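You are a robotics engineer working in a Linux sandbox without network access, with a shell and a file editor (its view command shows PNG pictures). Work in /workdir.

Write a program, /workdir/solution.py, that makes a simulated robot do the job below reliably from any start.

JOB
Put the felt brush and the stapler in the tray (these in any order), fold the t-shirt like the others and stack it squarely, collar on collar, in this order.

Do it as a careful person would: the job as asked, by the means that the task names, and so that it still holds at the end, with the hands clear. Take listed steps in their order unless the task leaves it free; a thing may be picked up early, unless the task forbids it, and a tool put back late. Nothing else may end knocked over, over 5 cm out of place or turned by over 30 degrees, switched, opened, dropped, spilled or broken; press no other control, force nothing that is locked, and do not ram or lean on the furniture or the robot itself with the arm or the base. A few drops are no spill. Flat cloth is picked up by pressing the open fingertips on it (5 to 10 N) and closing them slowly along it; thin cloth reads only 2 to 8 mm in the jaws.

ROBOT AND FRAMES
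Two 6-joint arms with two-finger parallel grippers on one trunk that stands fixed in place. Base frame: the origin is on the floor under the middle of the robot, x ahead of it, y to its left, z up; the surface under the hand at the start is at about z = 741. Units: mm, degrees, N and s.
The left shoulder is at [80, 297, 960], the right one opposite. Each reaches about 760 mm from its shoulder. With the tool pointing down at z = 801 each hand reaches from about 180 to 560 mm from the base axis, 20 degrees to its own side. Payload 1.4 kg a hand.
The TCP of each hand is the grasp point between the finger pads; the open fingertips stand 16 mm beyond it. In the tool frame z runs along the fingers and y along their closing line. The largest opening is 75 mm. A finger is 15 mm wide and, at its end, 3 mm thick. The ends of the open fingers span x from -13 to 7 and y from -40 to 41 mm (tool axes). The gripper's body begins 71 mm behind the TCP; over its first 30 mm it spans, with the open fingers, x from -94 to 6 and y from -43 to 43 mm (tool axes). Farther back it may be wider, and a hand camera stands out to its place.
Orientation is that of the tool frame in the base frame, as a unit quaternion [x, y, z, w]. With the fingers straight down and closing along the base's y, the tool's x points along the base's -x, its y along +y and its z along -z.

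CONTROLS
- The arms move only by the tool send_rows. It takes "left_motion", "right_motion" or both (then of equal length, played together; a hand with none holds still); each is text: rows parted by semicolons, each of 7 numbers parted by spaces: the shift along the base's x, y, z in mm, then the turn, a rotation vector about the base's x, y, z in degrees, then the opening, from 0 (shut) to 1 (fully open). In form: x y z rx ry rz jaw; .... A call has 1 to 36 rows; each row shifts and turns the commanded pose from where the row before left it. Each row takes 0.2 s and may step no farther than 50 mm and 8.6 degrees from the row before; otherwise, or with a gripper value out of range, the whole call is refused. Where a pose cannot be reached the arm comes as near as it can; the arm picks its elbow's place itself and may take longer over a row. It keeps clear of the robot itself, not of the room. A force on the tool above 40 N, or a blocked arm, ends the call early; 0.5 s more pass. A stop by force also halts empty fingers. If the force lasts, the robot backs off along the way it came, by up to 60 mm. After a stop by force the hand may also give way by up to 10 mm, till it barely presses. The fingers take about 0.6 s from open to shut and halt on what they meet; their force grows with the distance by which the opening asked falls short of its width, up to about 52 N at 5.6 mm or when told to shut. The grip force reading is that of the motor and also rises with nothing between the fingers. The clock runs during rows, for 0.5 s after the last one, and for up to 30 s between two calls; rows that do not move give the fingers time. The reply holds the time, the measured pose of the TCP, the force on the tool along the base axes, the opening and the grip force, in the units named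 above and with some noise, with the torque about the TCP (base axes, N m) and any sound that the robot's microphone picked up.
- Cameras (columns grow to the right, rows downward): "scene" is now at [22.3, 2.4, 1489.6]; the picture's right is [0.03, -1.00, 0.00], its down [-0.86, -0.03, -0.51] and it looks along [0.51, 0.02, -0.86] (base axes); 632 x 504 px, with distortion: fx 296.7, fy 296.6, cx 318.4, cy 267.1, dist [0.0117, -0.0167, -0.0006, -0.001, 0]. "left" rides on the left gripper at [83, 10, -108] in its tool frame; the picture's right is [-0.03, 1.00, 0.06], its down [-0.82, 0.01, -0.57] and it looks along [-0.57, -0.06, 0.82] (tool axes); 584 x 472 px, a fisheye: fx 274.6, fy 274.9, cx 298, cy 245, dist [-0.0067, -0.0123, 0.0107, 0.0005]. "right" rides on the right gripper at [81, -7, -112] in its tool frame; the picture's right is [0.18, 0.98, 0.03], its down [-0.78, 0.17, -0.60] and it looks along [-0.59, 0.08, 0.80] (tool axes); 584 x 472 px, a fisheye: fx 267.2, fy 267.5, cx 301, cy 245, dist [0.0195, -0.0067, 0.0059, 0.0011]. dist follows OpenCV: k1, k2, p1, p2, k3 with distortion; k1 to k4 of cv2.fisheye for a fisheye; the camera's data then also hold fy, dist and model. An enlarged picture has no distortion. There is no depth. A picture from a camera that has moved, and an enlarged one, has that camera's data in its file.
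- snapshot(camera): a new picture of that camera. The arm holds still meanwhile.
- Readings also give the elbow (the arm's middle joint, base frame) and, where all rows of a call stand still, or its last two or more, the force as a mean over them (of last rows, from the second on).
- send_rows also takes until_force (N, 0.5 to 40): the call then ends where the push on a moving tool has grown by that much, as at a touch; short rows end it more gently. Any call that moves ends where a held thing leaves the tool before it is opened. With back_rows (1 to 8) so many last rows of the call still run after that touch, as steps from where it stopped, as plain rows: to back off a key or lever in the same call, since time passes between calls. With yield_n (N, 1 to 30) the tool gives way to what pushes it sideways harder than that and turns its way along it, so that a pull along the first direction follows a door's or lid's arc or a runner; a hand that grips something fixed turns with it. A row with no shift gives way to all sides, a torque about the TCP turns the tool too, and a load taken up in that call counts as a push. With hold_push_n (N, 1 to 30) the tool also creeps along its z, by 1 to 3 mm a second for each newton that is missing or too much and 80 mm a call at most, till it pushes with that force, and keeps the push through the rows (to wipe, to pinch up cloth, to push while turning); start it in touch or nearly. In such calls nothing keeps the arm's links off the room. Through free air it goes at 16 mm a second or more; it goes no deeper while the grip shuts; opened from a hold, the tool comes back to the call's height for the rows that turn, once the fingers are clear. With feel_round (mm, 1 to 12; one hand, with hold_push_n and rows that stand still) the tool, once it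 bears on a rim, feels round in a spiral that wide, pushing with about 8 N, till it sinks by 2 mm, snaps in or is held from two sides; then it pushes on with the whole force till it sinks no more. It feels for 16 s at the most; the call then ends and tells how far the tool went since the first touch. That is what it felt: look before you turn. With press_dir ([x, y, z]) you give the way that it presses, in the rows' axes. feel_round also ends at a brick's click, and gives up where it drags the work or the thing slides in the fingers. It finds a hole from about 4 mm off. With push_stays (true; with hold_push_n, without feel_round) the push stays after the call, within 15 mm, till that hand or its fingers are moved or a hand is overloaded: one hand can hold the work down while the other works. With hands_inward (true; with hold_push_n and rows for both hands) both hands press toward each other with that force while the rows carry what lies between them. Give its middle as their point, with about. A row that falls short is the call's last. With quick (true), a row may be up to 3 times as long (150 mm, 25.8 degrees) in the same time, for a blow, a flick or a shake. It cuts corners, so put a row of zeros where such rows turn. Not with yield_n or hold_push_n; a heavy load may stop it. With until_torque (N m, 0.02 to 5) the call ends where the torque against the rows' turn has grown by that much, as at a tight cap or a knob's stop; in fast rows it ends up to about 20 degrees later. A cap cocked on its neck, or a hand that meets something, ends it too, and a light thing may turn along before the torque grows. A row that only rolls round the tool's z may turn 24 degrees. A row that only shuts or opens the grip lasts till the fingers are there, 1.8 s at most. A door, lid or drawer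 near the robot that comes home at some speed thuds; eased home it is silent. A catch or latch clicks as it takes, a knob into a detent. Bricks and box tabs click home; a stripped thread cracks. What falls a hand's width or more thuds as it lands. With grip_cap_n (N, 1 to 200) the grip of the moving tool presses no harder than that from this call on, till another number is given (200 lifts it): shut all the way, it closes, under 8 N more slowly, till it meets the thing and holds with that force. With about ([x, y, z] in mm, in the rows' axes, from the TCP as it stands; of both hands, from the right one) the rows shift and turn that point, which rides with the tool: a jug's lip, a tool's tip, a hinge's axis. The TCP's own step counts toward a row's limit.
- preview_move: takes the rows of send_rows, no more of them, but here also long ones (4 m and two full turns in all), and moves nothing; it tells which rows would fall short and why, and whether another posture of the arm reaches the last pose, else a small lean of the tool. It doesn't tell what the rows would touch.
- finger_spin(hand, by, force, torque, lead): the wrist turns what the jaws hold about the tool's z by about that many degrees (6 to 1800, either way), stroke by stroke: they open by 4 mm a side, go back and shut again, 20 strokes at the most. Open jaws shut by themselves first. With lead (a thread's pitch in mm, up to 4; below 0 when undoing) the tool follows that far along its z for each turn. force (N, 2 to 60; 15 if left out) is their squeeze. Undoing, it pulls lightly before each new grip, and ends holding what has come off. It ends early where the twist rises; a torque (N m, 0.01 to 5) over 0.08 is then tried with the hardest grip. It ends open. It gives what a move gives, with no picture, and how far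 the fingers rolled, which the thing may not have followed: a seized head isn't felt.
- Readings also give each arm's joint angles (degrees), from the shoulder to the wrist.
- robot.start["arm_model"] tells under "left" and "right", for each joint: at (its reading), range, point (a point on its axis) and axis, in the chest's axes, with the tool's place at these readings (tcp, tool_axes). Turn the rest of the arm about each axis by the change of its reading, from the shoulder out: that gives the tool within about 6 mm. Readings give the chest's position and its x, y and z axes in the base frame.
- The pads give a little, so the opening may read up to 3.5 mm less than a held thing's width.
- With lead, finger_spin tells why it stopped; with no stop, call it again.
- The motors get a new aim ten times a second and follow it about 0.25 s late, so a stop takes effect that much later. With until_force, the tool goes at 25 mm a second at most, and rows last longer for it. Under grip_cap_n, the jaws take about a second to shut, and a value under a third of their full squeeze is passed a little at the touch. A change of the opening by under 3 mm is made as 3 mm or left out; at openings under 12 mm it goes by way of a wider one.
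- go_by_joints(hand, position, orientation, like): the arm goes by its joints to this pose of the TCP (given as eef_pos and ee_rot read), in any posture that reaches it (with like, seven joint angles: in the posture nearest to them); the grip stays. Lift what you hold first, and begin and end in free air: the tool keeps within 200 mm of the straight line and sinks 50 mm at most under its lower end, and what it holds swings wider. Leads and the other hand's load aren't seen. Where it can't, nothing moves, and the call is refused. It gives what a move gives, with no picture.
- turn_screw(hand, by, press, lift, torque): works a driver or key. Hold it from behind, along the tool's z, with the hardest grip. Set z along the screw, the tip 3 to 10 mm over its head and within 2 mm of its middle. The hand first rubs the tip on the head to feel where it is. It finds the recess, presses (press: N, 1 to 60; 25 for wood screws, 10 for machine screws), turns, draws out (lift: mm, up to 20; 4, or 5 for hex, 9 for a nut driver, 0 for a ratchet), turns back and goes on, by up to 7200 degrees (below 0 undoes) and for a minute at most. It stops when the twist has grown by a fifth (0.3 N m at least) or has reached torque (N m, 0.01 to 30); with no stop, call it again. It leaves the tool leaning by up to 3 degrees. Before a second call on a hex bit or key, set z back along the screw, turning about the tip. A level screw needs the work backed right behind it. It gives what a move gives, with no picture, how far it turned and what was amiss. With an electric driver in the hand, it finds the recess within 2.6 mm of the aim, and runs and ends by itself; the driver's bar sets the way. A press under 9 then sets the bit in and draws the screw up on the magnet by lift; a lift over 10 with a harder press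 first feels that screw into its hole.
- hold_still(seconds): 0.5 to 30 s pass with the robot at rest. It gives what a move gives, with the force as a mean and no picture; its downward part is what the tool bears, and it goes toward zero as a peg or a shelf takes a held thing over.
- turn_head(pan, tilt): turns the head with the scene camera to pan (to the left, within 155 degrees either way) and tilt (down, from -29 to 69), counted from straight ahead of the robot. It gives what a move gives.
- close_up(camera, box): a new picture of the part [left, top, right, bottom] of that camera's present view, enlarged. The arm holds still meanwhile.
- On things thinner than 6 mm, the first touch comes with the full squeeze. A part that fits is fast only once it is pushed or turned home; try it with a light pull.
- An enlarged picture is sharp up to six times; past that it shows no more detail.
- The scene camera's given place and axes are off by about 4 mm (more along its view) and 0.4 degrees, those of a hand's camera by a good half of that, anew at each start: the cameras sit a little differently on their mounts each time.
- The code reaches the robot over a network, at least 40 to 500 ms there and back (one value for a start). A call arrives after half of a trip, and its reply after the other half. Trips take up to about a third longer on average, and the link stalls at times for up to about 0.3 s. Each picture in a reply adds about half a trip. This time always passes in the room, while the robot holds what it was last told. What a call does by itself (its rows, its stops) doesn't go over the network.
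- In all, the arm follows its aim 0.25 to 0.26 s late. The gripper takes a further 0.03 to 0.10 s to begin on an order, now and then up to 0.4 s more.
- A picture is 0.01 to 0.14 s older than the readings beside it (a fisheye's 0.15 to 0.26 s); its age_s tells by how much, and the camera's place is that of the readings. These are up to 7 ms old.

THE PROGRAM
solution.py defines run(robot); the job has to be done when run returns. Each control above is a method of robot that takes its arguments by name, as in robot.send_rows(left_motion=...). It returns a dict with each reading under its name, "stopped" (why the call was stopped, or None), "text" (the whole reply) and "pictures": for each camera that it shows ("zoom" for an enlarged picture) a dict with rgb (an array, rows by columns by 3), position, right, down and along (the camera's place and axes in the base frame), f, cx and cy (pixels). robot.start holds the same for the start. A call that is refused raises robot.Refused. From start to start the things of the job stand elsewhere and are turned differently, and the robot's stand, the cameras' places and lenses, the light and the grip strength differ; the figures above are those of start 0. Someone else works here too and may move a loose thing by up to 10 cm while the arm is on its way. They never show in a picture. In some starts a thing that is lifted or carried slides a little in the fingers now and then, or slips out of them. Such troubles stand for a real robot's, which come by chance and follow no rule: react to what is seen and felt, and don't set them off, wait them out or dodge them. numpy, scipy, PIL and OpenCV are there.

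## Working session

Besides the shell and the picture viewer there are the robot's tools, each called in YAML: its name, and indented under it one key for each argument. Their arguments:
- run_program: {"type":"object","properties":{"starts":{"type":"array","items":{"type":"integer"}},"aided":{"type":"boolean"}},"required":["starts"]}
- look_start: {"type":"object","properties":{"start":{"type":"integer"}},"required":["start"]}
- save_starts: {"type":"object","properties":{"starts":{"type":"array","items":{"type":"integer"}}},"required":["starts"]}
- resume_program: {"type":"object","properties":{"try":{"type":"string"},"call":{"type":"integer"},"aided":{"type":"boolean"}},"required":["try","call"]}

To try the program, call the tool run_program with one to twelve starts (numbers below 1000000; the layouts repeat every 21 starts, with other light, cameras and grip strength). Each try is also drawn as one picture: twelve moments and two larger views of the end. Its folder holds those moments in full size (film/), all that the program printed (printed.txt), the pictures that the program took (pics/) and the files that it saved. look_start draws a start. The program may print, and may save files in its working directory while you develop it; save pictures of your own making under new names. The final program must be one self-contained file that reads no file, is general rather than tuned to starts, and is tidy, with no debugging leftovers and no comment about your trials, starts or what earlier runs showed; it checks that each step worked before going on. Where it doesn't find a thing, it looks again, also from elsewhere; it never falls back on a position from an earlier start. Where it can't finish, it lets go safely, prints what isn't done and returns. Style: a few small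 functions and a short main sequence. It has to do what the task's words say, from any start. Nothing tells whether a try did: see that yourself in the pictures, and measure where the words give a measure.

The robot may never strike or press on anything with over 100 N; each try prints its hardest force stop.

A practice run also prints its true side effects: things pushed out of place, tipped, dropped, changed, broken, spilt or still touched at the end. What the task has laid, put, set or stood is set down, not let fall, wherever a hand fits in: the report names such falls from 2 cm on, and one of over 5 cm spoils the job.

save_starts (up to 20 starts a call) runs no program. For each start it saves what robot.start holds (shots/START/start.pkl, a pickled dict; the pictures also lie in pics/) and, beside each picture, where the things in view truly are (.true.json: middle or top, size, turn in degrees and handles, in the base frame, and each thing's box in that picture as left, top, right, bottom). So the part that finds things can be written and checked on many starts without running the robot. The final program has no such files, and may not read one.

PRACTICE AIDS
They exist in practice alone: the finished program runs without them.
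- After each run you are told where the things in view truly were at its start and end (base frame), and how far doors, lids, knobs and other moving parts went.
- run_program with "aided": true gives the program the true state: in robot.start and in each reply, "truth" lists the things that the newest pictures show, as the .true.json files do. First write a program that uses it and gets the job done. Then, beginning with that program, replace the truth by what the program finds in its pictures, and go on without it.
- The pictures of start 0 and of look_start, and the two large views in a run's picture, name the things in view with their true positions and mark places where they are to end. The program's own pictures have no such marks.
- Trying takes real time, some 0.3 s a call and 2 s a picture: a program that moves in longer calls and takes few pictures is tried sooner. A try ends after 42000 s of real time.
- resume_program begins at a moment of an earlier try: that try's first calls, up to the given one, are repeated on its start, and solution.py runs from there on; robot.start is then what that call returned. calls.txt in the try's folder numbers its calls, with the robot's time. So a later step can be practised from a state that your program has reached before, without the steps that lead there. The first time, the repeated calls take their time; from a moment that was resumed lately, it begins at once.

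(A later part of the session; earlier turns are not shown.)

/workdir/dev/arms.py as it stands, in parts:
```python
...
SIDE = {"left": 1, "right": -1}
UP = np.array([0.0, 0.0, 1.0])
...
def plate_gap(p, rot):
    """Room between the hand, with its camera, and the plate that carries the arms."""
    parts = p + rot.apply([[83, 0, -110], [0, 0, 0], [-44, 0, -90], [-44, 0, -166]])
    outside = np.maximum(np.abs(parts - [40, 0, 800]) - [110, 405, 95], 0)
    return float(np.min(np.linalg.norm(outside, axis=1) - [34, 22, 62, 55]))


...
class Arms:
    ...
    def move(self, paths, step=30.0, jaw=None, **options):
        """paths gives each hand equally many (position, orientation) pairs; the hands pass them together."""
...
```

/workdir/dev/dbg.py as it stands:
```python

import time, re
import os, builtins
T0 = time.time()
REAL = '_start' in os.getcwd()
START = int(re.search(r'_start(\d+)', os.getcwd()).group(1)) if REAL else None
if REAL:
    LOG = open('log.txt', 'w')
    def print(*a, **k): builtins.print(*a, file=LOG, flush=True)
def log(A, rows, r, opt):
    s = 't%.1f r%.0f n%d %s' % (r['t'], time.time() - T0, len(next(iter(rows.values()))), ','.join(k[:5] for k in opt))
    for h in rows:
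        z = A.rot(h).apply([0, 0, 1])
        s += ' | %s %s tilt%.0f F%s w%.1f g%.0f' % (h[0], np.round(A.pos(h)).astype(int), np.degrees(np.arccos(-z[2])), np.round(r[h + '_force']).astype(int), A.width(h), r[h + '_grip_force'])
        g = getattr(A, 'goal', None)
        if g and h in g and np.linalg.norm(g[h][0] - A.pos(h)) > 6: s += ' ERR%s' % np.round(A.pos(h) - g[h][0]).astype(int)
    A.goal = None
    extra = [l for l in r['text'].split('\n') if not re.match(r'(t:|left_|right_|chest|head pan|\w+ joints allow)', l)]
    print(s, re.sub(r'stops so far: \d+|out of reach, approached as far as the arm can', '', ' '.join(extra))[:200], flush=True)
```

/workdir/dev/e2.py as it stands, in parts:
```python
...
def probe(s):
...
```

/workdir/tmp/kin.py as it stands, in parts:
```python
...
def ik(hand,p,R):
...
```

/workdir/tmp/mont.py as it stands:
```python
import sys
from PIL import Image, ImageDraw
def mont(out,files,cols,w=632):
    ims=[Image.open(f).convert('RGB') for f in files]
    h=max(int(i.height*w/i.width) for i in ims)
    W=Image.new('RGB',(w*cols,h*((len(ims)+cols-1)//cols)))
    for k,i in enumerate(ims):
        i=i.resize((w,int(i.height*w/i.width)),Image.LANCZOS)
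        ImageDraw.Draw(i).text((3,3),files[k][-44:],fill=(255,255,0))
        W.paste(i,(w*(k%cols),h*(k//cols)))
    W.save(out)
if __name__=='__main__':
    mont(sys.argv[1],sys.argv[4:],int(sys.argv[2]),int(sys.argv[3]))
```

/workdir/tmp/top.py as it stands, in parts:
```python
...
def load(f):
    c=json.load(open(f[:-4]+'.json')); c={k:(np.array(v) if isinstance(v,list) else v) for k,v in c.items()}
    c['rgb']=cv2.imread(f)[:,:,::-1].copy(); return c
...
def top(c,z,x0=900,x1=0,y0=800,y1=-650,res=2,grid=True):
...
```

run_program:
  starts: [16,37,58,3,24,45,10,31,52,14,0]
  aided: true

```text
start 16: the program ran to its end; ended at 41 s after 19 calls; force stops 0; side effects: none; picture: runs/006_start16/film.png
truly, at the start (base frame, mm): felt brush middle [566.0, -353.0, 754.0], turned -7.0 degrees; tray top [359.0, -362.0, 742.0], turned 94.0 degrees; stapler middle [605.0, 424.0, 754.0], turned -133.0 degrees; t-shirt middle [469.0, 34.0, 740.0], its own corners (two of the hem, then the upper outer ends) [[203.0, 206.0, 739.0], [217.0, -158.0, 740.0], [607.0, -235.0, 740.0], [585.0, 313.0, 740.0]], the middle of its top edge [693.0, 43.0, 739.0], 100% lying open; folded t-shirt middle [347.0, 418.0, 768.0], turned -110.0 degrees; folded t-shirt middle [357.0, 422.0, 748.0], turned -113.0 degrees; tray middle [359.0, -362.0, 751.0], turned -86.0 degrees; stapler arm middle [604.0, 423.0, 781.0], turned to -0.0 degrees (shut 0.0, open 9.0)
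truly, at the end (base frame, mm): felt brush middle [566.0, -353.0, 754.0], turned -7.0 degrees; tray top [359.0, -362.0, 742.0], turned 94.0 degrees; stapler middle [605.0, 424.0, 754.0], turned -133.0 degrees; t-shirt middle [462.0, 40.0, 744.0], its own corners (two of the hem, then the upper outer ends) [[656.0, 215.0, 751.0], [633.0, -117.0, 744.0], [346.0, -184.0, 738.0], [395.0, 255.0, 748.0]], the middle of its top edge [253.0, 51.0, 742.0], 79% lying open; folded t-shirt middle [347.0, 418.0, 768.0], turned -110.0 degrees; folded t-shirt middle [357.0, 422.0, 748.0], turned -113.0 degrees; tray middle [359.0, -362.0, 751.0], turned -86.0 degrees
truly, parts that move: stapler arm turns from 0 (shut) to 9 (open) degrees: -0 at the start, -0 to -0 on the way, -0 at the end

start 37: the program ran to its end; ended at 38 s after 19 calls; force stops 0; side effects: none; picture: runs/006_start37/film.png
truly, at the start (base frame, mm): felt brush middle [565.0, -353.0, 754.0], turned -7.0 degrees; tray top [359.0, -362.0, 742.0], turned 94.0 degrees; stapler middle [606.0, 424.0, 754.0], turned -133.0 degrees; t-shirt middle [469.0, 34.0, 740.0], its own corners (two of the hem, then the upper outer ends) [[203.0, 206.0, 739.0], [217.0, -158.0, 740.0], [607.0, -236.0, 740.0], [586.0, 313.0, 740.0]], the middle of its top edge [693.0, 42.0, 739.0], 100% lying open; folded t-shirt middle [347.0, 418.0, 768.0], turned -110.0 degrees; folded t-shirt middle [357.0, 422.0, 748.0], turned -113.0 degrees; tray middle [359.0, -362.0, 751.0], turned -86.0 degrees; stapler arm middle [604.0, 423.0, 781.0], turned to -0.0 degrees (shut 0.0, open 9.0)
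truly, at the end (base frame, mm): felt brush middle [565.0, -353.0, 754.0], turned -7.0 degrees; tray top [359.0, -362.0, 742.0], turned 94.0 degrees; stapler middle [606.0, 424.0, 754.0], turned -133.0 degrees; t-shirt middle [468.0, 47.0, 744.0], its own corners (two of the hem, then the upper outer ends) [[631.0, 193.0, 762.0], [633.0, -122.0, 768.0], [333.0, -207.0, 742.0], [338.0, 218.0, 751.0]], the middle of its top edge [266.0, 67.0, 744.0], 81% lying open; folded t-shirt middle [347.0, 418.0, 768.0], turned -110.0 degrees; folded t-shirt middle [357.0, 422.0, 748.0], turned -113.0 degrees; tray middle [359.0, -362.0, 751.0], turned -86.0 degrees
truly, parts that move: stapler arm turns from 0 (shut) to 9 (open) degrees: -0 at the start, -0 to -0 on the way, -0 at the end

start 58: the program ran to its end; ended at 35 s after 19 calls; force stops 0; side effects: none; picture: runs/006_start58/film.png
truly, at the start (base frame, mm): felt brush middle [565.0, -353.0, 754.0], turned -7.0 degrees; tray top [359.0, -362.0, 742.0], turned 94.0 degrees; stapler middle [606.0, 424.0, 754.0], turned -133.0 degrees; t-shirt middle [469.0, 34.0, 740.0], its own corners (two of the hem, then the upper outer ends) [[203.0, 206.0, 739.0], [217.0, -158.0, 740.0], [607.0, -236.0, 740.0], [586.0, 313.0, 740.0]], the middle of its top edge [693.0, 42.0, 739.0], 100% lying open; folded t-shirt middle [347.0, 418.0, 768.0], turned -110.0 degrees; folded t-shirt middle [357.0, 422.0, 748.0], turned -113.0 degrees; tray middle [359.0, -362.0, 751.0], turned -86.0 degrees; stapler arm middle [604.0, 423.0, 781.0], turned to -0.0 degrees (shut 0.0, open 9.0)
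truly, at the end (base frame, mm): felt brush middle [565.0, -353.0, 754.0], turned -7.0 degrees; tray top [359.0, -362.0, 742.0], turned 94.0 degrees; stapler middle [606.0, 424.0, 754.0], turned -133.0 degrees; t-shirt middle [482.0, 53.0, 743.0], its own corners (two of the hem, then the upper outer ends) [[645.0, 180.0, 754.0], [629.0, -119.0, 752.0], [346.0, -194.0, 738.0], [356.0, 247.0, 751.0]], the middle of its top edge [276.0, 79.0, 749.0], 83% lying open; folded t-shirt middle [347.0, 418.0, 768.0], turned -110.0 degrees; folded t-shirt middle [357.0, 422.0, 748.0], turned -113.0 degrees; tray middle [359.0, -362.0, 751.0], turned -86.0 degrees
truly, parts that move: stapler arm turns from 0 (shut) to 9 (open) degrees: -0 at the start, -0 to -0 on the way, -0 at the end

start 3: the program ran to its end; ended at 45 s after 22 calls; force stops 0; side effects: none; picture: runs/006_start3/film.png
truly, at the start (base frame, mm): felt brush middle [545.0, -384.0, 766.0], turned 74.0 degrees; tray top [282.0, -345.0, 753.0], turned 72.0 degrees; stapler middle [709.0, 410.0, 763.0], turned -69.0 degrees; t-shirt middle [456.0, 47.0, 750.0], its own corners (two of the hem, then the upper outer ends) [[217.0, 256.0, 750.0], [179.0, -107.0, 751.0], [553.0, -240.0, 751.0], [612.0, 306.0, 751.0]], the middle of its top edge [679.0, 23.0, 750.0], 100% lying open; folded t-shirt middle [426.0, 479.0, 779.0], turned -97.0 degrees; tray middle [282.0, -345.0, 761.0], turned -108.0 degrees; folded t-shirt middle [435.0, 480.0, 758.0], turned -100.0 degrees
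truly, at the end (base frame, mm): felt brush middle [545.0, -384.0, 766.0], turned 74.0 degrees; tray top [282.0, -345.0, 753.0], turned 72.0 degrees; stapler middle [709.0, 410.0, 763.0], turned -69.0 degrees; t-shirt middle [359.0, 65.0, 755.0], its own corners (two of the hem, then the upper outer ends) [[536.0, 245.0, 750.0], [566.0, -57.0, 750.0], [284.0, -103.0, 749.0], [289.0, 202.0, 762.0]], the middle of its top edge [265.0, 50.0, 754.0], 75% lying open; tray middle [282.0, -345.0, 761.0], turned -108.0 degrees; folded t-shirt middle [426.0, 479.0, 779.0], turned -97.0 degrees; folded t-shirt middle [435.0, 480.0, 758.0], turned -100.0 degrees
truly, parts that move: stapler arm turns from 0 (shut) to 9 (open) degrees: -0 at the start, -0 to -0 on the way, -0 at the end

start 24: the program ran to its end; ended at 37 s after 21 calls; force stops 0; side effects: none; picture: runs/006_start24/film.png
truly, at the start (base frame, mm): felt brush middle [545.0, -384.0, 766.0], turned 74.0 degrees; tray top [282.0, -345.0, 753.0], turned 72.0 degrees; stapler middle [709.0, 410.0, 763.0], turned -69.0 degrees; t-shirt middle [456.0, 47.0, 750.0], its own corners (two of the hem, then the upper outer ends) [[217.0, 256.0, 750.0], [179.0, -107.0, 751.0], [553.0, -240.0, 751.0], [612.0, 306.0, 751.0]], the middle of its top edge [679.0, 23.0, 750.0], 100% lying open; folded t-shirt middle [426.0, 479.0, 779.0], turned -97.0 degrees; folded t-shirt middle [435.0, 480.0, 758.0], turned -100.0 degrees; tray middle [282.0, -345.0, 761.0], turned -108.0 degrees
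truly, at the end (base frame, mm): felt brush middle [545.0, -384.0, 766.0], turned 74.0 degrees; tray top [282.0, -345.0, 753.0], turned 72.0 degrees; stapler middle [709.0, 410.0, 763.0], turned -69.0 degrees; t-shirt middle [383.0, 40.0, 754.0], its own corners (two of the hem, then the upper outer ends) [[617.0, 213.0, 750.0], [610.0, -133.0, 750.0], [270.0, -191.0, 753.0], [270.0, 278.0, 767.0]], the middle of its top edge [342.0, 46.0, 759.0], 79% lying open; tray middle [282.0, -345.0, 761.0], turned -108.0 degrees; folded t-shirt middle [426.0, 479.0, 779.0], turned -97.0 degrees; folded t-shirt middle [435.0, 480.0, 758.0], turned -100.0 degrees
truly, parts that move: stapler arm turns from 0 (shut) to 9 (open) degrees: -0 at the start, -0 to -0 on the way, -0 at the end

start 45: the program ran to its end; ended at 43 s after 22 calls; force stops 0; side effects: none; picture: runs/006_start45/film.png
truly, at the start (base frame, mm): felt brush middle [545.0, -384.0, 766.0], turned 74.0 degrees; tray top [282.0, -345.0, 753.0], turned 72.0 degrees; stapler middle [709.0, 410.0, 763.0], turned -69.0 degrees; t-shirt middle [456.0, 47.0, 750.0], its own corners (two of the hem, then the upper outer ends) [[217.0, 256.0, 750.0], [179.0, -107.0, 751.0], [553.0, -240.0, 751.0], [612.0, 306.0, 751.0]], the middle of its top edge [679.0, 23.0, 750.0], 100% lying open; folded t-shirt middle [426.0, 479.0, 779.0], turned -97.0 degrees; folded t-shirt middle [435.0, 480.0, 758.0], turned -100.0 degrees; tray middle [282.0, -345.0, 761.0], turned -108.0 degrees
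truly, at the end (base frame, mm): felt brush middle [545.0, -384.0, 766.0], turned 74.0 degrees; tray top [282.0, -345.0, 753.0], turned 72.0 degrees; stapler middle [709.0, 410.0, 763.0], turned -69.0 degrees; t-shirt middle [432.0, 49.0, 756.0], its own corners (two of the hem, then the upper outer ends) [[586.0, 214.0, 750.0], [605.0, -114.0, 754.0], [421.0, -72.0, 771.0], [403.0, 148.0, 771.0]], the middle of its top edge [332.0, 43.0, 754.0], 65% lying open; tray middle [282.0, -345.0, 761.0], turned -108.0 degrees; folded t-shirt middle [426.0, 479.0, 779.0], turned -97.0 degrees; folded t-shirt middle [435.0, 480.0, 758.0], turned -100.0 degrees
truly, parts that move: stapler arm turns from 0 (shut) to 9 (open) degrees: -0 at the start, -0 to -0 on the way, -0 at the end

start 10: the program ran to its end; ended at 149 s after 85 calls; force stops 0; side effects: none; picture: runs/006_start10/film.png
truly, at the start (base frame, mm): felt brush middle [543.0, -346.0, 757.0], turned 172.0 degrees; tray top [339.0, -413.0, 745.0], turned 88.0 degrees; stapler middle [739.0, 298.0, 756.0], turned -154.0 degrees; t-shirt middle [489.0, -9.0, 742.0], its own corners (two of the hem, then the upper outer ends) [[236.0, 182.0, 741.0], [223.0, -182.0, 743.0], [606.0, -288.0, 742.0], [625.0, 261.0, 742.0]], the middle of its top edge [713.0, -17.0, 741.0], 100% lying open; folded t-shirt middle [414.0, 384.0, 771.0], turned -87.0 degrees; folded t-shirt middle [427.0, 391.0, 750.0], turned -90.0 degrees; tray middle [339.0, -413.0, 755.0], turned -92.0 degrees
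truly, at the end (base frame, mm): felt brush middle [543.0, -346.0, 757.0], turned 172.0 degrees; tray top [339.0, -413.0, 745.0], turned 88.0 degrees; stapler middle [739.0, 298.0, 756.0], turned -154.0 degrees; t-shirt middle [398.0, 400.0, 798.0], its own corners (two of the hem, then the upper outer ends) [[401.0, 489.0, 773.0], [550.0, 337.0, 742.0], [411.0, 430.0, 819.0], [354.0, 424.0, 800.0]], the middle of its top edge [470.0, 423.0, 806.0], 26% lying open; tray middle [339.0, -413.0, 755.0], turned -92.0 degrees; folded t-shirt middle [414.0, 384.0, 771.0], turned -87.0 degrees; folded t-shirt middle [427.0, 391.0, 750.0], turned -90.0 degrees
truly, parts that move: stapler arm turns from 0 (shut) to 9 (open) degrees: -0 at the start, -0 to -0 on the way, -0 at the end

start 31: the program ran to its end; ended at 155 s after 86 calls; force stops 0; side effects: none; picture: runs/006_start31/film.png
truly, at the start (base frame, mm): felt brush middle [543.0, -346.0, 757.0], turned 172.0 degrees; tray top [339.0, -413.0, 745.0], turned 88.0 degrees; stapler middle [739.0, 298.0, 756.0], turned -154.0 degrees; t-shirt middle [489.0, -9.0, 742.0], its own corners (two of the hem, then the upper outer ends) [[236.0, 182.0, 741.0], [223.0, -182.0, 743.0], [606.0, -288.0, 742.0], [625.0, 261.0, 742.0]], the middle of its top edge [713.0, -17.0, 741.0], 100% lying open; tray middle [339.0, -413.0, 755.0], turned -92.0 degrees; folded t-shirt middle [414.0, 384.0, 771.0], turned -87.0 degrees; folded t-shirt middle [427.0, 391.0, 750.0], turned -90.0 degrees
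truly, at the end (base frame, mm): felt brush middle [543.0, -346.0, 757.0], turned 172.0 degrees; tray top [339.0, -413.0, 745.0], turned 88.0 degrees; stapler middle [739.0, 298.0, 756.0], turned -154.0 degrees; t-shirt middle [398.0, 394.0, 804.0], its own corners (two of the hem, then the upper outer ends) [[487.0, 366.0, 783.0], [554.0, 378.0, 755.0], [369.0, 397.0, 838.0], [365.0, 407.0, 817.0]], the middle of its top edge [475.0, 429.0, 808.0], 20% lying open; tray middle [339.0, -413.0, 755.0], turned -92.0 degrees; folded t-shirt middle [414.0, 384.0, 771.0], turned -87.0 degrees; folded t-shirt middle [427.0, 391.0, 750.0], turned -90.0 degrees
truly, parts that move: stapler arm turns from 0 (shut) to 9 (open) degrees: -0 at the start, -0 to -0 on the way, -0 at the end

start 52: the program ran to its end; ended at 143 s after 80 calls; force stops 0; side effects: none; picture: runs/006_start52/film.png
truly, at the start (base frame, mm): felt brush middle [543.0, -346.0, 757.0], turned 172.0 degrees; tray top [339.0, -413.0, 745.0], turned 88.0 degrees; stapler middle [739.0, 298.0, 756.0], turned -154.0 degrees; t-shirt middle [489.0, -9.0, 742.0], its own corners (two of the hem, then the upper outer ends) [[236.0, 182.0, 741.0], [223.0, -182.0, 743.0], [606.0, -288.0, 742.0], [625.0, 261.0, 742.0]], the middle of its top edge [713.0, -17.0, 741.0], 100% lying open; folded t-shirt middle [414.0, 384.0, 771.0], turned -87.0 degrees; tray middle [339.0, -413.0, 755.0], turned -92.0 degrees; folded t-shirt middle [427.0, 391.0, 750.0], turned -90.0 degrees
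truly, at the end (base frame, mm): felt brush middle [543.0, -346.0, 757.0], turned 172.0 degrees; tray top [339.0, -413.0, 745.0], turned 88.0 degrees; stapler middle [739.0, 298.0, 756.0], turned -154.0 degrees; t-shirt middle [410.0, 405.0, 798.0], its own corners (two of the hem, then the upper outer ends) [[531.0, 458.0, 778.0], [560.0, 368.0, 741.0], [387.0, 462.0, 794.0], [403.0, 405.0, 808.0]], the middle of its top edge [477.0, 411.0, 785.0], 29% lying open; tray middle [339.0, -413.0, 755.0], turned -92.0 degrees; folded t-shirt middle [414.0, 384.0, 771.0], turned -87.0 degrees; folded t-shirt middle [427.0, 391.0, 750.0], turned -90.0 degrees
truly, parts that move: stapler arm turns from 0 (shut) to 9 (open) degrees: -0 at the start, -0 to -0 on the way, -0 at the end

start 14: the program ran to its end; ended at 168 s after 82 calls; force stops 0; side effects: none; picture: runs/006_start14/film.png
truly, at the start (base frame, mm): felt brush middle [513.0, -377.0, 754.0], turned -51.0 degrees; tray top [288.0, -357.0, 742.0], turned 76.0 degrees; stapler middle [782.0, 330.0, 754.0], turned -162.0 degrees; t-shirt middle [487.0, 31.0, 739.0], its own corners (two of the hem, then the upper outer ends) [[249.0, 241.0, 739.0], [208.0, -121.0, 740.0], [582.0, -256.0, 740.0], [644.0, 290.0, 740.0]], the middle of its top edge [709.0, 6.0, 739.0], 100% lying open; tray middle [288.0, -357.0, 751.0], turned -104.0 degrees
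truly, at the end (base frame, mm): felt brush middle [513.0, -377.0, 754.0], turned -51.0 degrees; tray top [288.0, -357.0, 742.0], turned 76.0 degrees; stapler middle [782.0, 330.0, 754.0], turned -162.0 degrees; t-shirt middle [482.0, 457.0, 798.0], its own corners (two of the hem, then the upper outer ends) [[557.0, 481.0, 783.0], [637.0, 388.0, 746.0], [520.0, 424.0, 779.0], [443.0, 502.0, 788.0]], the middle of its top edge [551.0, 474.0, 792.0], 24% lying open; tray middle [288.0, -357.0, 751.0], turned -104.0 degrees; folded t-shirt middle [471.0, 448.0, 768.0], turned -90.0 degrees; folded t-shirt middle [485.0, 455.0, 747.0], turned -93.0 degrees
truly, parts that move: stapler arm turns from 0 (shut) to 9 (open) degrees: -0 at the start, -0 to -0 on the way, -0 at the end

start 0: the program ran to its end; ended at 88 s after 505 calls; force stops 0; side effects: none; picture: runs/006_start0/film.png
truly, at the start (base frame, mm): felt brush middle [469.0, -278.0, 758.0], turned 26.0 degrees; tray top [276.0, -249.0, 746.0], turned 84.0 degrees; stapler middle [596.0, 554.0, 756.0], turned -151.0 degrees; t-shirt middle [444.0, 127.0, 744.0], its own corners (two of the hem, then the upper outer ends) [[192.0, 322.0, 743.0], [333.0, 53.0, 763.0], [549.0, -156.0, 743.0], [585.0, 391.0, 743.0]], the middle of its top edge [663.0, 110.0, 743.0], 98% lying open; tray middle [276.0, -249.0, 756.0], turned -96.0 degrees; folded t-shirt middle [331.0, 526.0, 772.0], turned -85.0 degrees; folded t-shirt middle [343.0, 537.0, 751.0], turned -88.0 degrees; stapler arm middle [595.0, 553.0, 780.0], turned to -0.0 degrees (shut 0.0, open 9.0)
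truly, at the end (base frame, mm): felt brush middle [469.0, -278.0, 758.0], turned 26.0 degrees; tray top [276.0, -249.0, 746.0], turned 84.0 degrees; stapler middle [596.0, 554.0, 756.0], turned -151.0 degrees; t-shirt middle [444.0, 127.0, 744.0], its own corners (two of the hem, then the upper outer ends) [[192.0, 322.0, 743.0], [333.0, 53.0, 763.0], [549.0, -156.0, 743.0], [585.0, 391.0, 743.0]], the middle of its top edge [663.0, 110.0, 743.0], 98% lying open; tray middle [276.0, -249.0, 756.0], turned -96.0 degrees; folded t-shirt middle [331.0, 526.0, 772.0], turned -85.0 degrees; folded t-shirt middle [343.0, 537.0, 751.0], turned -88.0 degrees; stapler arm middle [595.0, 553.0, 780.0], turned to -0.0 degrees (shut 0.0, open 9.0)
truly, parts that move: stapler arm turns from 0 (shut) to 9 (open) degrees: -0 at the start, -0 to -0 on the way, -0 at the end
```

```bash
cd /workdir
for s in 16 37 58 3 24 45 10 31 52 14; do echo $s $(grep '^t' runs/006_start$s/log.txt | tail -1 | cut -c1-14); done
python3 tmp/mont.py tmp/a.png 3 480 $(for s in 16 37 58 3 24 45; do ls runs/006_start$s/pics/*zoom.png; done)
python3 tmp/mont.py tmp/b.png 5 360 $(for s in 52 10 31 14; do ls runs/006_start$s/pics/*zoom.png; [ $s != 52 ] && ls runs/006_start$s/pics/*scene.png | tail -3 | head -1; done)
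```

```text
16 t41.0 r732 n26
37 t37.0 r647 n21
58 t34.5 r578 n19
3 t44.5 r815 n17
24 t35.7 r527 n15
45 t41.2 r659 n16
10 t148.8 r2419 n
31 t154.5 r2194 n
52 t142.5 r2193 n
14 t167.6 r2456 n
```

View /workdir/tmp/a.png

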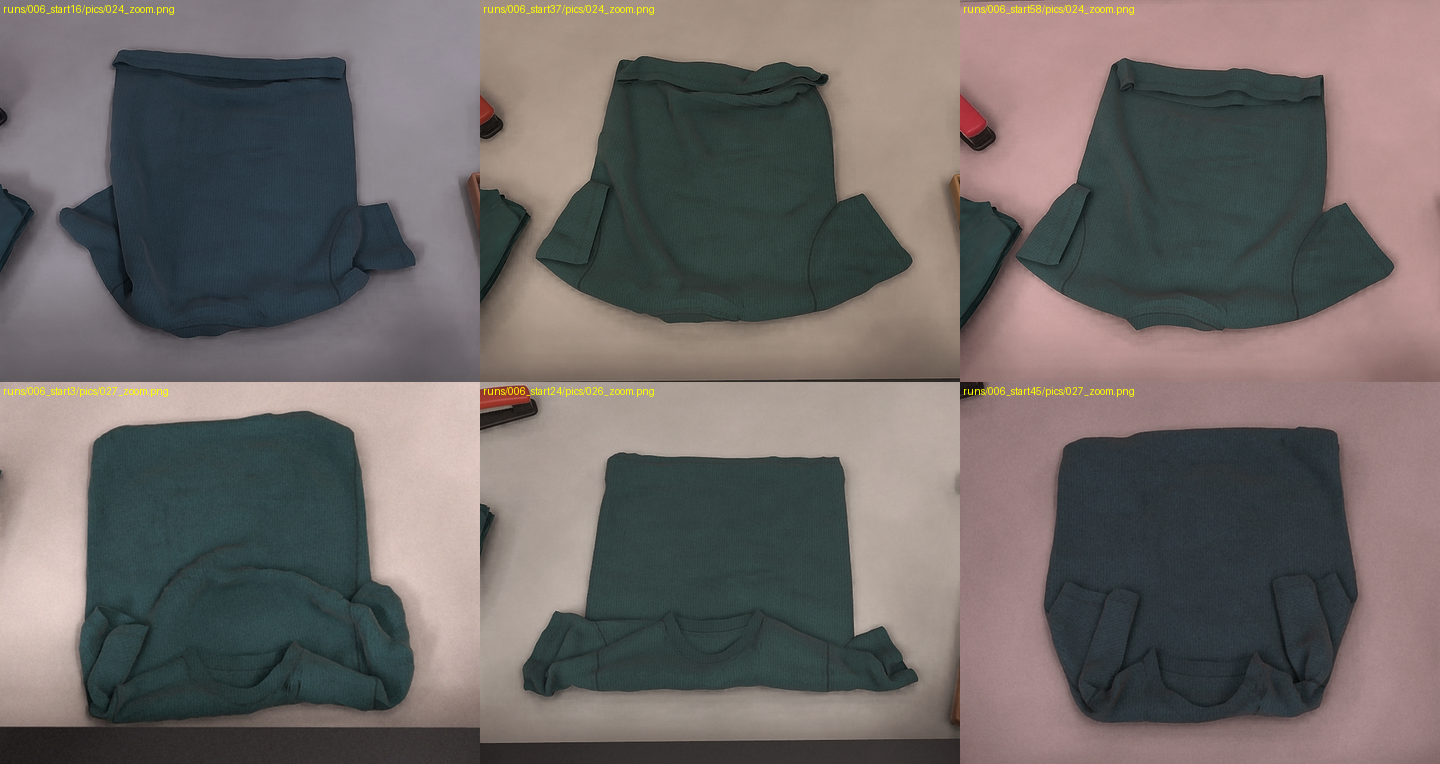

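View /workdir/tmp/b.png

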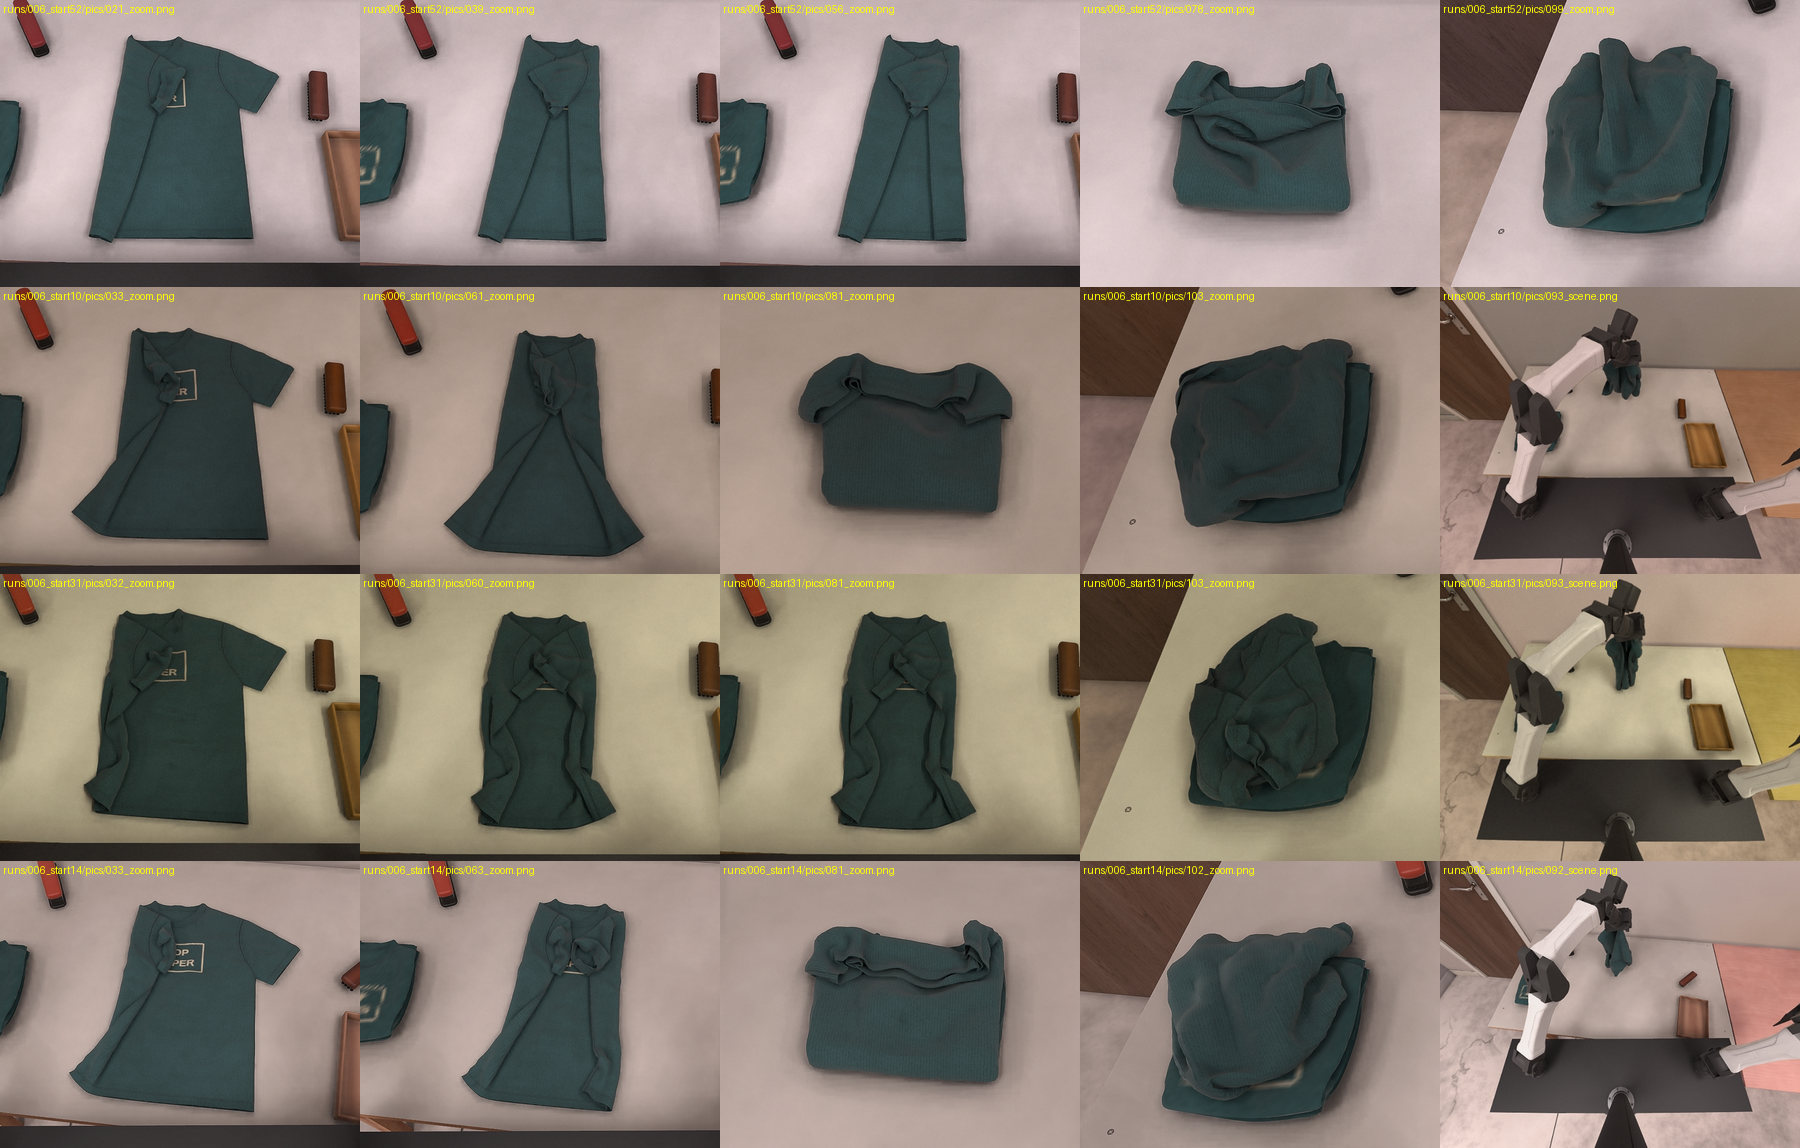

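```bash
cd /workdir
grep -v '^##' runs/006_start52/log.txt | cut -c1-190 | sed -n '4,15p;32,44p'; for s in 16 37 58 3 24 45 10 31 52 14; do echo == $s; grep -B2 -E '^t.* n2 +\|.* w[0-9]+\.[0-9] g[1-9][0-9]' runs/006_start$s/log.txt | grep -E ' n(9|1) ' | sed 's/tilt/T/g; s/  */ /g' | cut -c1-130; done
```

```text
t9.6 r8 n20  | l [578 216 792] tilt12 F[-9  1  0] w44.8 g0 
t11.0 r25 n3  | l [582 214 760] tilt12 F[-7  1  4] w44.8 g0 ERR[3 0 6] 
t12.4 r58 n4 hold_,press | l [583 215 759] tilt12 F[ 5 -1  7] w44.8 g0 
t18.1 r223 n1 hold_,press | l [589 214 758] tilt14 F[3 0 9] w4.0 g13 
t19.1 r248 n2  | l [584 214 761] tilt13 F[ 0 -1  1] w4.0 g13 
t23.1 r345 n16  | l [560 -17 763] tilt41 F[-9  7  2] w4.0 g13 
t24.3 r378 n1  | l [560 -17 763] tilt41 F[0 0 0] w34.0 g0 
t25.6 r415 n3  | l [541 -22 819] tilt41 F[-8  8  0] w34.0 g0 ERR[ 0  3 -7] 
t30.2 r435 n20  | l [173 557 963] tilt0 F[ 0 -2 -1] w44.8 g0 | r [ 170 -560  961] tilt0 F[-1  4 -1] w44.8 g0 
pose right [ 566. -240.] -27 cost 11.254892104863671
pose right [574. -12.] -27 cost 19.5
t35.2 r440 n20  | r [ 564 -237  795] tilt9 F[-10  -2   1] w44.8 g0 
t66.3 r919 n1 hold_,press | l [298 155 756] tilt0 F[0 1 7] w0.0 g37 | r [ 287 -157  756] tilt1 F[-1  0  6] w0.0 g40 
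t67.3 r919 n2  | l [293 156 777] tilt1 F[ 1  0 -2] w0.0 g37 | r [ 280 -161  777] tilt1 F[ 1 -1 -3] w0.0 g40 
t69.7 r922 n8  | l [293  86 804] tilt0 F[ 2 -2 -2] w0.0 g37 ERR[ 1 21 36] | r [287 -91 805] tilt0 F[ 2  3 -2] w0.0 g39 ERR[  0 -21  37] left hand : row 7 (row 7: the arm would meet the other
t70.9 r924 n1  | l [293  87 803] tilt0 F[ 1 -1  0] w34.0 g0 | r [286 -91 805] tilt0 F[1 0 0] w34.0 g0 
t72.1 r925 n3  | l [293  86 874] tilt0 F[-1  1 -2] w34.0 g0 | r [286 -92 875] tilt0 F[ 1 -1 -1] w34.0 g0 
t76.0 r927 n16  | l [171 563 959] tilt0 F[0 0 0] w44.8 g0 | r [ 171 -558  961] tilt1 F[-2  3 -1] w44.8 g0 
pose left [267.  79.] -2 cost 8.971187476053137
pose right [262. -81.] -2 cost 11.369917526455152
pose left [672.  64.] -2 cost 21.0
pose right [666. -95.] -2 cost 19.5
t81.0 r932 n20  | l [265  76 806] tilt1 F[-3  2  1] w44.8 g0 | r [265 -83 803] tilt3 F[0 0 2] w44.8 g0 
t81.8 r933 n4  | l [266  76 795] tilt0 F[-1  1  1] w44.8 g0 ERR[-1 -2 32] | r [264 -83 799] tilt4 F[-1  0  1] w44.8 g0 ERR[ 1 -2 36] right hand : row 1 (row 1: the arm would meet the other a
t83.2 r946 n4 hold_,press | l [266  76 782] tilt0 F[0 1 1] w44.8 g0 | r [264 -83 788] tilt3 F[-1  0  0] w44.8 g0 
== 16
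t21.1 r340 n9 | l [234 182 754] T1 F[-1 0 11] w6.6 g6 | r [ 249 -128 753] T1 F[-1 1 10] w5.1 g7 
== 37
t18.2 r270 n1 hold_,press | l [232 171 754] T10 F[-1 -2 10] w3.0 g18 | r [ 243 -123 753] T1 F[ 0 1 10] w2.6 g15 
== 58
t16.3 r216 n9 | l [223 176 755] T20 F[ 3 -1 8] w2.8 g58 | r [ 237 -126 752] T17 F[1 1 7] w2.2 g58 
== 3
t27.1 r519 n9 | l [656 182 762] T32 F[-3 0 4] w2.7 g51 | r [ 625 -122 768] T29 F[2 1 8] w1.9 g28 
== 24
t17.6 r224 n9 | l [618 248 766] T20 F[0 0 5] w2.0 g51 | r [ 569 -182 767] T14 F[-2 0 5] w2.7 g51 
== 45
t20.3 r249 n9 | l [673 130 761] T38 F[2 0 5] w2.9 g51 | r [649 -74 769] T38 F[2 2 5] w2.6 g51 
== 10
t20.1 r296 n9 | l [586 213 759] T13 F[2 0 6] w4.4 g5 
t36.7 r670 n9 | l [337 148 757] T3 F[ 0 -1 9] w0.0 g34 
t61.7 r984 n9 | r [ 574 -235 757] T10 F[-1 -1 5] w2.9 g52 
t77.0 r1222 n9 | r [ 326 -159 756] T1 F[-1 0 7] w0.0 g36 
t99.2 r1449 n9 | l [266 76 761] T1 F[1 1 1] w15.6 g0 | r [266 -76 760] T4 F[-2 -2 3] w17.7 g0 the right forearm leant on something
t128.7 r1958 n9 | l [531 -14 762] T21 F[-2 1 7] w7.3 g43 
== 31
t17.4 r217 n9 | l [368 152 758] T1 F[0 0 8] w3.2 g51 
t32.0 r500 n9 | l [589 212 759] T14 F[-2 0 4] w2.9 g51 
t55.4 r854 n9 | r [ 356 -159 757] T1 F[0 0 8] w2.9 g51 
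t74.7 r1161 n9 | r [ 571 -236 757] T10 F[-1 0 6] w2.2 g51 
t100.0 r1394 n9 | l [268 84 787] T0 F[0 0 0] w0.0 g39 | r [262 -81 783] T4 F[0 0 0] w0.0 g40 
t134.3 r1784 n9 | l [524 -14 759] T20 F[-5 3 7] w8.6 g15 
== 52
t18.1 r223 n1 hold_,press | l [589 214 758] T14 F[3 0 9] w4.0 g13 
t40.9 r604 n1 hold_,press | r [ 570 -236 757] T10 F[-9 0 7] w3.2 g51 
t66.3 r919 n1 hold_,press | l [298 155 756] T0 F[0 1 7] w0.0 g37 | r [ 287 -157 756] T1 F[-1 0 6] w0.0 g40 
t89.8 r1099 n1 hold_,press | l [266 81 760] T1 F[ 0 2 10] w2.8 g51 | r [266 -79 760] T3 F[ 0 -1 10] w3.2 g45 
t122.0 r1728 n1 hold_,press | l [526 -14 760] T21 F[-3 2 8] w6.0 g51 
== 14
t21.9 r300 n9 | l [599 246 756] T16 F[-4 1 6] w3.2 g23 
t44.6 r806 n9 | l [304 206 753] T2 F[-2 0 10] w0.0 g43 
t66.5 r960 n9 | r [ 547 -203 754] T3 F[1 0 5] w2.0 g55 
t92.9 r1448 n9 | r [271 -96 754] T2 F[ 0 -1 9] w2.0 g22 
t116.5 r1724 n9 | l [272 126 757] T2 F[0 0 1] w6.0 g1 | r [256 -16 761] T8 F[0 0 1] w6.0 g3 stopped in row 7 (right hand): the hel
t146.0 r2170 n9 | l [522 24 768] T11 F[ 3 -2 0] w8.8 g1 stopped in row 7 (left hand): the held thing left the tool; the commanded 
```

```bash
cd /workdir; P=runs/006_start; python3 tmp/mont.py tmp/a.png 4 400 $(ls ${P}52/pics/*left.png | tail -1) $(ls ${P}52/pics/*right.png | tail -1) $(ls ${P}10/pics/*left.png | tail -1)  $(ls ${P}52/pics/*left.png | sed -n 3p)
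```

```text
(no output)
```

View /workdir/tmp/a.png

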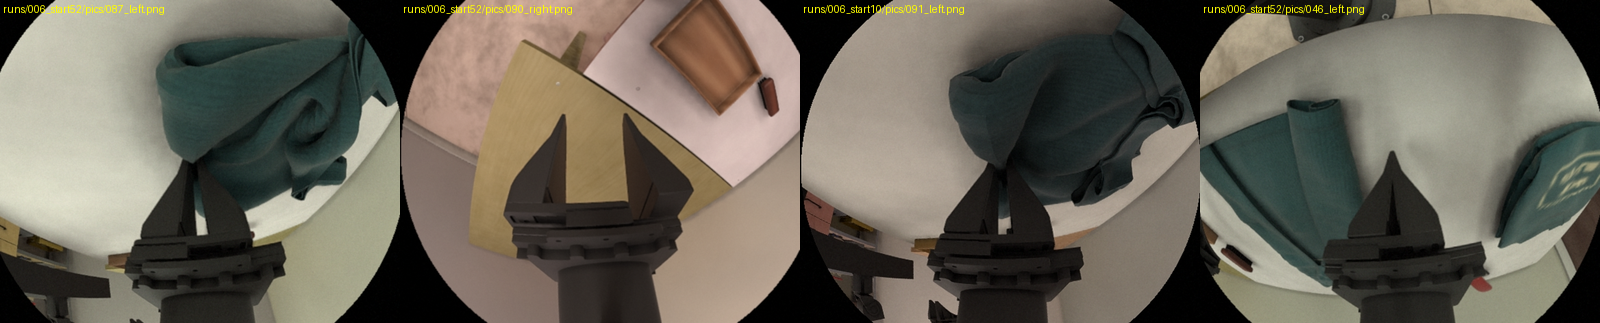

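```bash
cd /workdir; cat > tmp/fitcol.py <<'E'
import pickle,re,sys,collections; sys.path.insert(0,'dev'); sys.path.insert(0,'tmp')
from arms import *
from kin import ik
from scipy.optimize import least_squares
p0,out=pickle.load(open('runs/006_start0/probe.pkl','rb'))
print(collections.Counter(re.sub(r'[\d.]+','N',m) for _,t in out for m in re.findall(r'\(row \d+: ([^;]*)',t)))
def pose(h,rows,k): return p0[h][0]+rows[h][:3]*k, Rot.from_rotvec(rows[h][3:6]*k,degrees=True)*Rot.from_quat(p0[h][1])
def chain(h,p,r):
    q=np.radians(ik(h,p,r.as_matrix())); az=-q[0]*SIDE[h]; e=np.array([np.cos(az),np.sin(az),0])
    d=lambda a: np.sin(a)*e+np.cos(a)*UP
    S=np.array([60,300*SIDE[h],960])+20*e; E=S+264*d(q[1]); W=E+252.2*d(q[1]+q[2]-.24)
    return S,E,W
arm=[];body=[];free=[]
for rows,t in out:
    ms=[(int(k),h,why,float(s)) for h,k,why,s in re.findall(r'(\w+) hand would fall short: [^(]*\(row (\d+): ([^;]*); short by ([\d.]+)',t)]
    a=[m for m in ms if 'other arm' in m[2]]
    if a and min(a)[0]==min(ms)[0]: arm.append({h:pose(h,rows,min(a)[0]-.7) for h in SIDE})
    for k,h,why,s in ms:
        if 'body' in why: body.append((h,*pose(h,rows,k-s/np.linalg.norm(rows[h][:3]))))
    if not ms: free.append({h:pose(h,rows,36) for h in SIDE})
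print(len(arm),len(body),len(free))
print('plate_gap at body limit',np.round(np.percentile([plate_gap(p,r) for h,p,r in body],[0,10,50,90,100])))
T=np.linspace(0,1,7)[:,None]
def parts(h,p,r):
    S,E,W=chain(h,p,r); tl=lambda a,b: p+r.apply(np.array(a)+T*(np.array(b)-a))
    return [tl([0,0,10],[-10,0,-20]),tl([-44,0,-85],[-44,0,-86]),tl([-44,0,-110],[-44,0,-166]),W+T*(p+r.apply([-44,0,-166])-W),E+T*(W-E),tl([83,0,-108],[83,0,-109]),tl([-44,-40,-85],[-44,40,-85]),tl([-84,0,-85],[-4,0,-85])]
def D(s):
    a,b=parts('left',*s['left']),parts('right',*s['right'])
    return np.array([[np.linalg.norm(x[:,None]-y,axis=2).min() for y in b] for x in a])
DD=np.array([D(s) for s in arm])
def res(r): return (DD-r[:,None]-r).min((1,2))
best=min((least_squares(res,np.array([30,70,55,55,55,30,45,45.])+np.random.randn(8)*8,loss='soft_l1',f_scale=5) for _ in range(30)),key=lambda f:f.cost)
print(np.round(best.x),np.round(np.percentile(res(best.x),[0,5,25,50,75,95,100])))
print(collections.Counter(tuple(sorted(int(i) for i in np.unravel_index(np.argmin(d-best.x[:,None]-best.x),d.shape))) for d in DD))
def gap(P,top):
    return np.linalg.norm(np.maximum(np.abs(P-[40,0,top[0]-top[1]])-[110,405,top[1]],0),axis=-1).min(-1)
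PP=np.array([parts(*b) for b in body])
def res2(x): return (gap(PP,x[8:])-x[:8]).min(1)
best=min((least_squares(res2,np.array([30,70,55,55,55,30,45,45.,893,50])+np.random.randn(10)*12,loss='soft_l1',f_scale=5) for _ in range(40)),key=lambda f:f.cost)
print(np.round(best.x),np.round(np.percentile(res2(best.x),[0,5,25,50,75,95,100])),collections.Counter((gap(PP,best.x[8:])-best.x[:8]).argmin(1).tolist()))
E
python3 tmp/fitcol.py
```

```text
Counter({"the arm would meet the robot's body": 263, 'the arm would meet the other arm': 183})
139 263 189
plate_gap at body limit [-34. -27.   8.  39.  59.]
[   23.    -8. -2369.    71.    45.    -4.    21.     7.] [-33. -18.  -6.  -0.   7.  26.  49.]
Counter({(3, 3): 100, (3, 5): 20, (3, 4): 10, (3, 7): 4, (3, 6): 3, (0, 0): 1, (6, 7): 1})
[ -12.   13.  -79.  -20.    0.  -90.  -48.   -2. 1428.  428.] [-0. -0. -0. -0. -0. -0.  8.] Counter({4: 263})
```

```bash
cd /workdir
cat > dev/see.py <<'E'

# ---------------------------------------------------------------- pictures
from scipy import ndimage, optimize

CELL = 2.0
GRID = np.stack(np.meshgrid(np.arange(930, 90, -CELL), np.arange(830, -680, -CELL), indexing="ij"), -1)


def project(cam, points):
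    d = np.asarray(points, float) - cam["position"]
    x, y, z = d @ cam["right"], d @ cam["down"], d @ cam["along"]
    k = cam.get("dist")
    if cam.get("model") == "fisheye":
        r = np.hypot(x, y) + 1e-9
        t = np.arctan2(r, z)
        scale = t * np.polyval([*k[::-1], 1], t * t) / r
        x, y = x * scale, y * scale
    else:
        x, y = x / z, y / z
        if k is not None:
            r = x * x + y * y
            scale = 1 + k[0] * r + k[1] * r * r + k[4] * r ** 3
            x, y = (x * scale + 2 * k[2] * x * y + k[3] * (r + 2 * x * x),
                    y * scale + 2 * k[3] * x * y + k[2] * (r + 2 * y * y))
    return np.stack([cam["cx"] + cam["f"] * x, cam["cy"] + cam.get("fy", cam["f"]) * y], -1)


def top_view(cam, z):
    """The picture as seen from straight above on GRID, true for what lies at height z."""
    uv = project(cam, np.dstack([GRID, np.full(GRID.shape[:2], z)])).astype(np.float32)
    view = cv2.remap(cv2.GaussianBlur(np.float32(cam["rgb"]), (0, 0), 0.6), uv[..., 0], uv[..., 1], cv2.INTER_LINEAR)
    return view + 2.0


def cells(points):
    return np.round((GRID[0, 0] - np.asarray(points)[..., :2]) / CELL).astype(np.int32)


def drawn(polygon):
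    return cv2.fillPoly(np.zeros(GRID.shape[:2], np.uint8), [cells(polygon)[:, ::-1].copy()], 1) > 0


def grown(mask, mm):
    if mm < 0:
        return ~grown(~mask, -mm)
    return cv2.distanceTransform(np.uint8(~mask), cv2.DIST_L2, 5) * CELL <= mm


def blobs(mask, least_area):
    """The connected parts of a mask, largest first."""
    count, labels, stats, _ = cv2.connectedComponentsWithStats(np.uint8(mask))
    order = sorted(range(1, count), key=lambda i: -stats[i, 4])
    return [labels == i for i in order if stats[i, 4] * CELL ** 2 >= least_area]


def outline(mask):
    contour = max(cv2.findContours(np.uint8(mask), cv2.RETR_EXTERNAL, cv2.CHAIN_APPROX_NONE)[0], key=len)
    return GRID[contour[:, 0, 1], contour[:, 0, 0]]


def cloth_mask(view):
    """Where the blue-green cloth is, with its print filled in."""
    soft = cv2.GaussianBlur(view, (0, 0), 1.0)
    teal = np.log((0.7 * soft[..., 1] + 0.3 * soft[..., 2]) / soft[..., 0])
    light = view.sum(-1)
    seen = (light > 20) & (np.abs(GRID - [480, 150]) < [290, 480]).all(-1)
    cloth, table = np.percentile(teal[seen], 96), np.median(teal[seen & (light > np.percentile(light[seen], 80))])
    core = teal > 0.6 * cloth + 0.4 * table
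    core = grown(grown(core, -4), 4)
    dark = light < 0.55 * np.median(light[core]) + 0.45 * np.percentile(light[seen], 85)
    mask = core | (grown(core, 5) & dark & (teal > 0.3 * cloth + 0.7 * table))
    return ndimage.binary_fill_holes(grown(grown(mask, 3), -3))
E
cat > tmp/t_mask.py <<'E'
import pickle,json,sys
exec(open('dev/arms.py').read()); exec(open('dev/see.py').read())
ims=[]
for s in range(0,40):
    d=pickle.load(open(f'shots/{s}/start.pkl','rb'))
    T=json.load(open(f'shots/{s}/pics/000_scene.true.json'))['things']
    z=[t for t in T if t['name']=='tray' and 'centre' in t][0]['foot_top_z'][0]
    v=top_view(d['pictures']['scene'],z+4); m=cloth_mask(v)
    im=np.uint8(np.clip(v*1.2,0,255))
    for b in blobs(m,200):
        c=cells(outline(b)); im[c[:,0],c[:,1]]=(255,255,0)
    ims.append(im)
sel=[ims[i] for i in [0,4,5,6,7,9,12,13,17,18,20,25]]
W=np.vstack([np.hstack(sel[i:i+3]) for i in range(0,12,3)])
cv2.imwrite('tmp/a.png',cv2.resize(W[:,:,::-1],None,fx=.75,fy=.75,interpolation=cv2.INTER_AREA))
E
python3 tmp/t_mask.py
```

```text
(no output)
```

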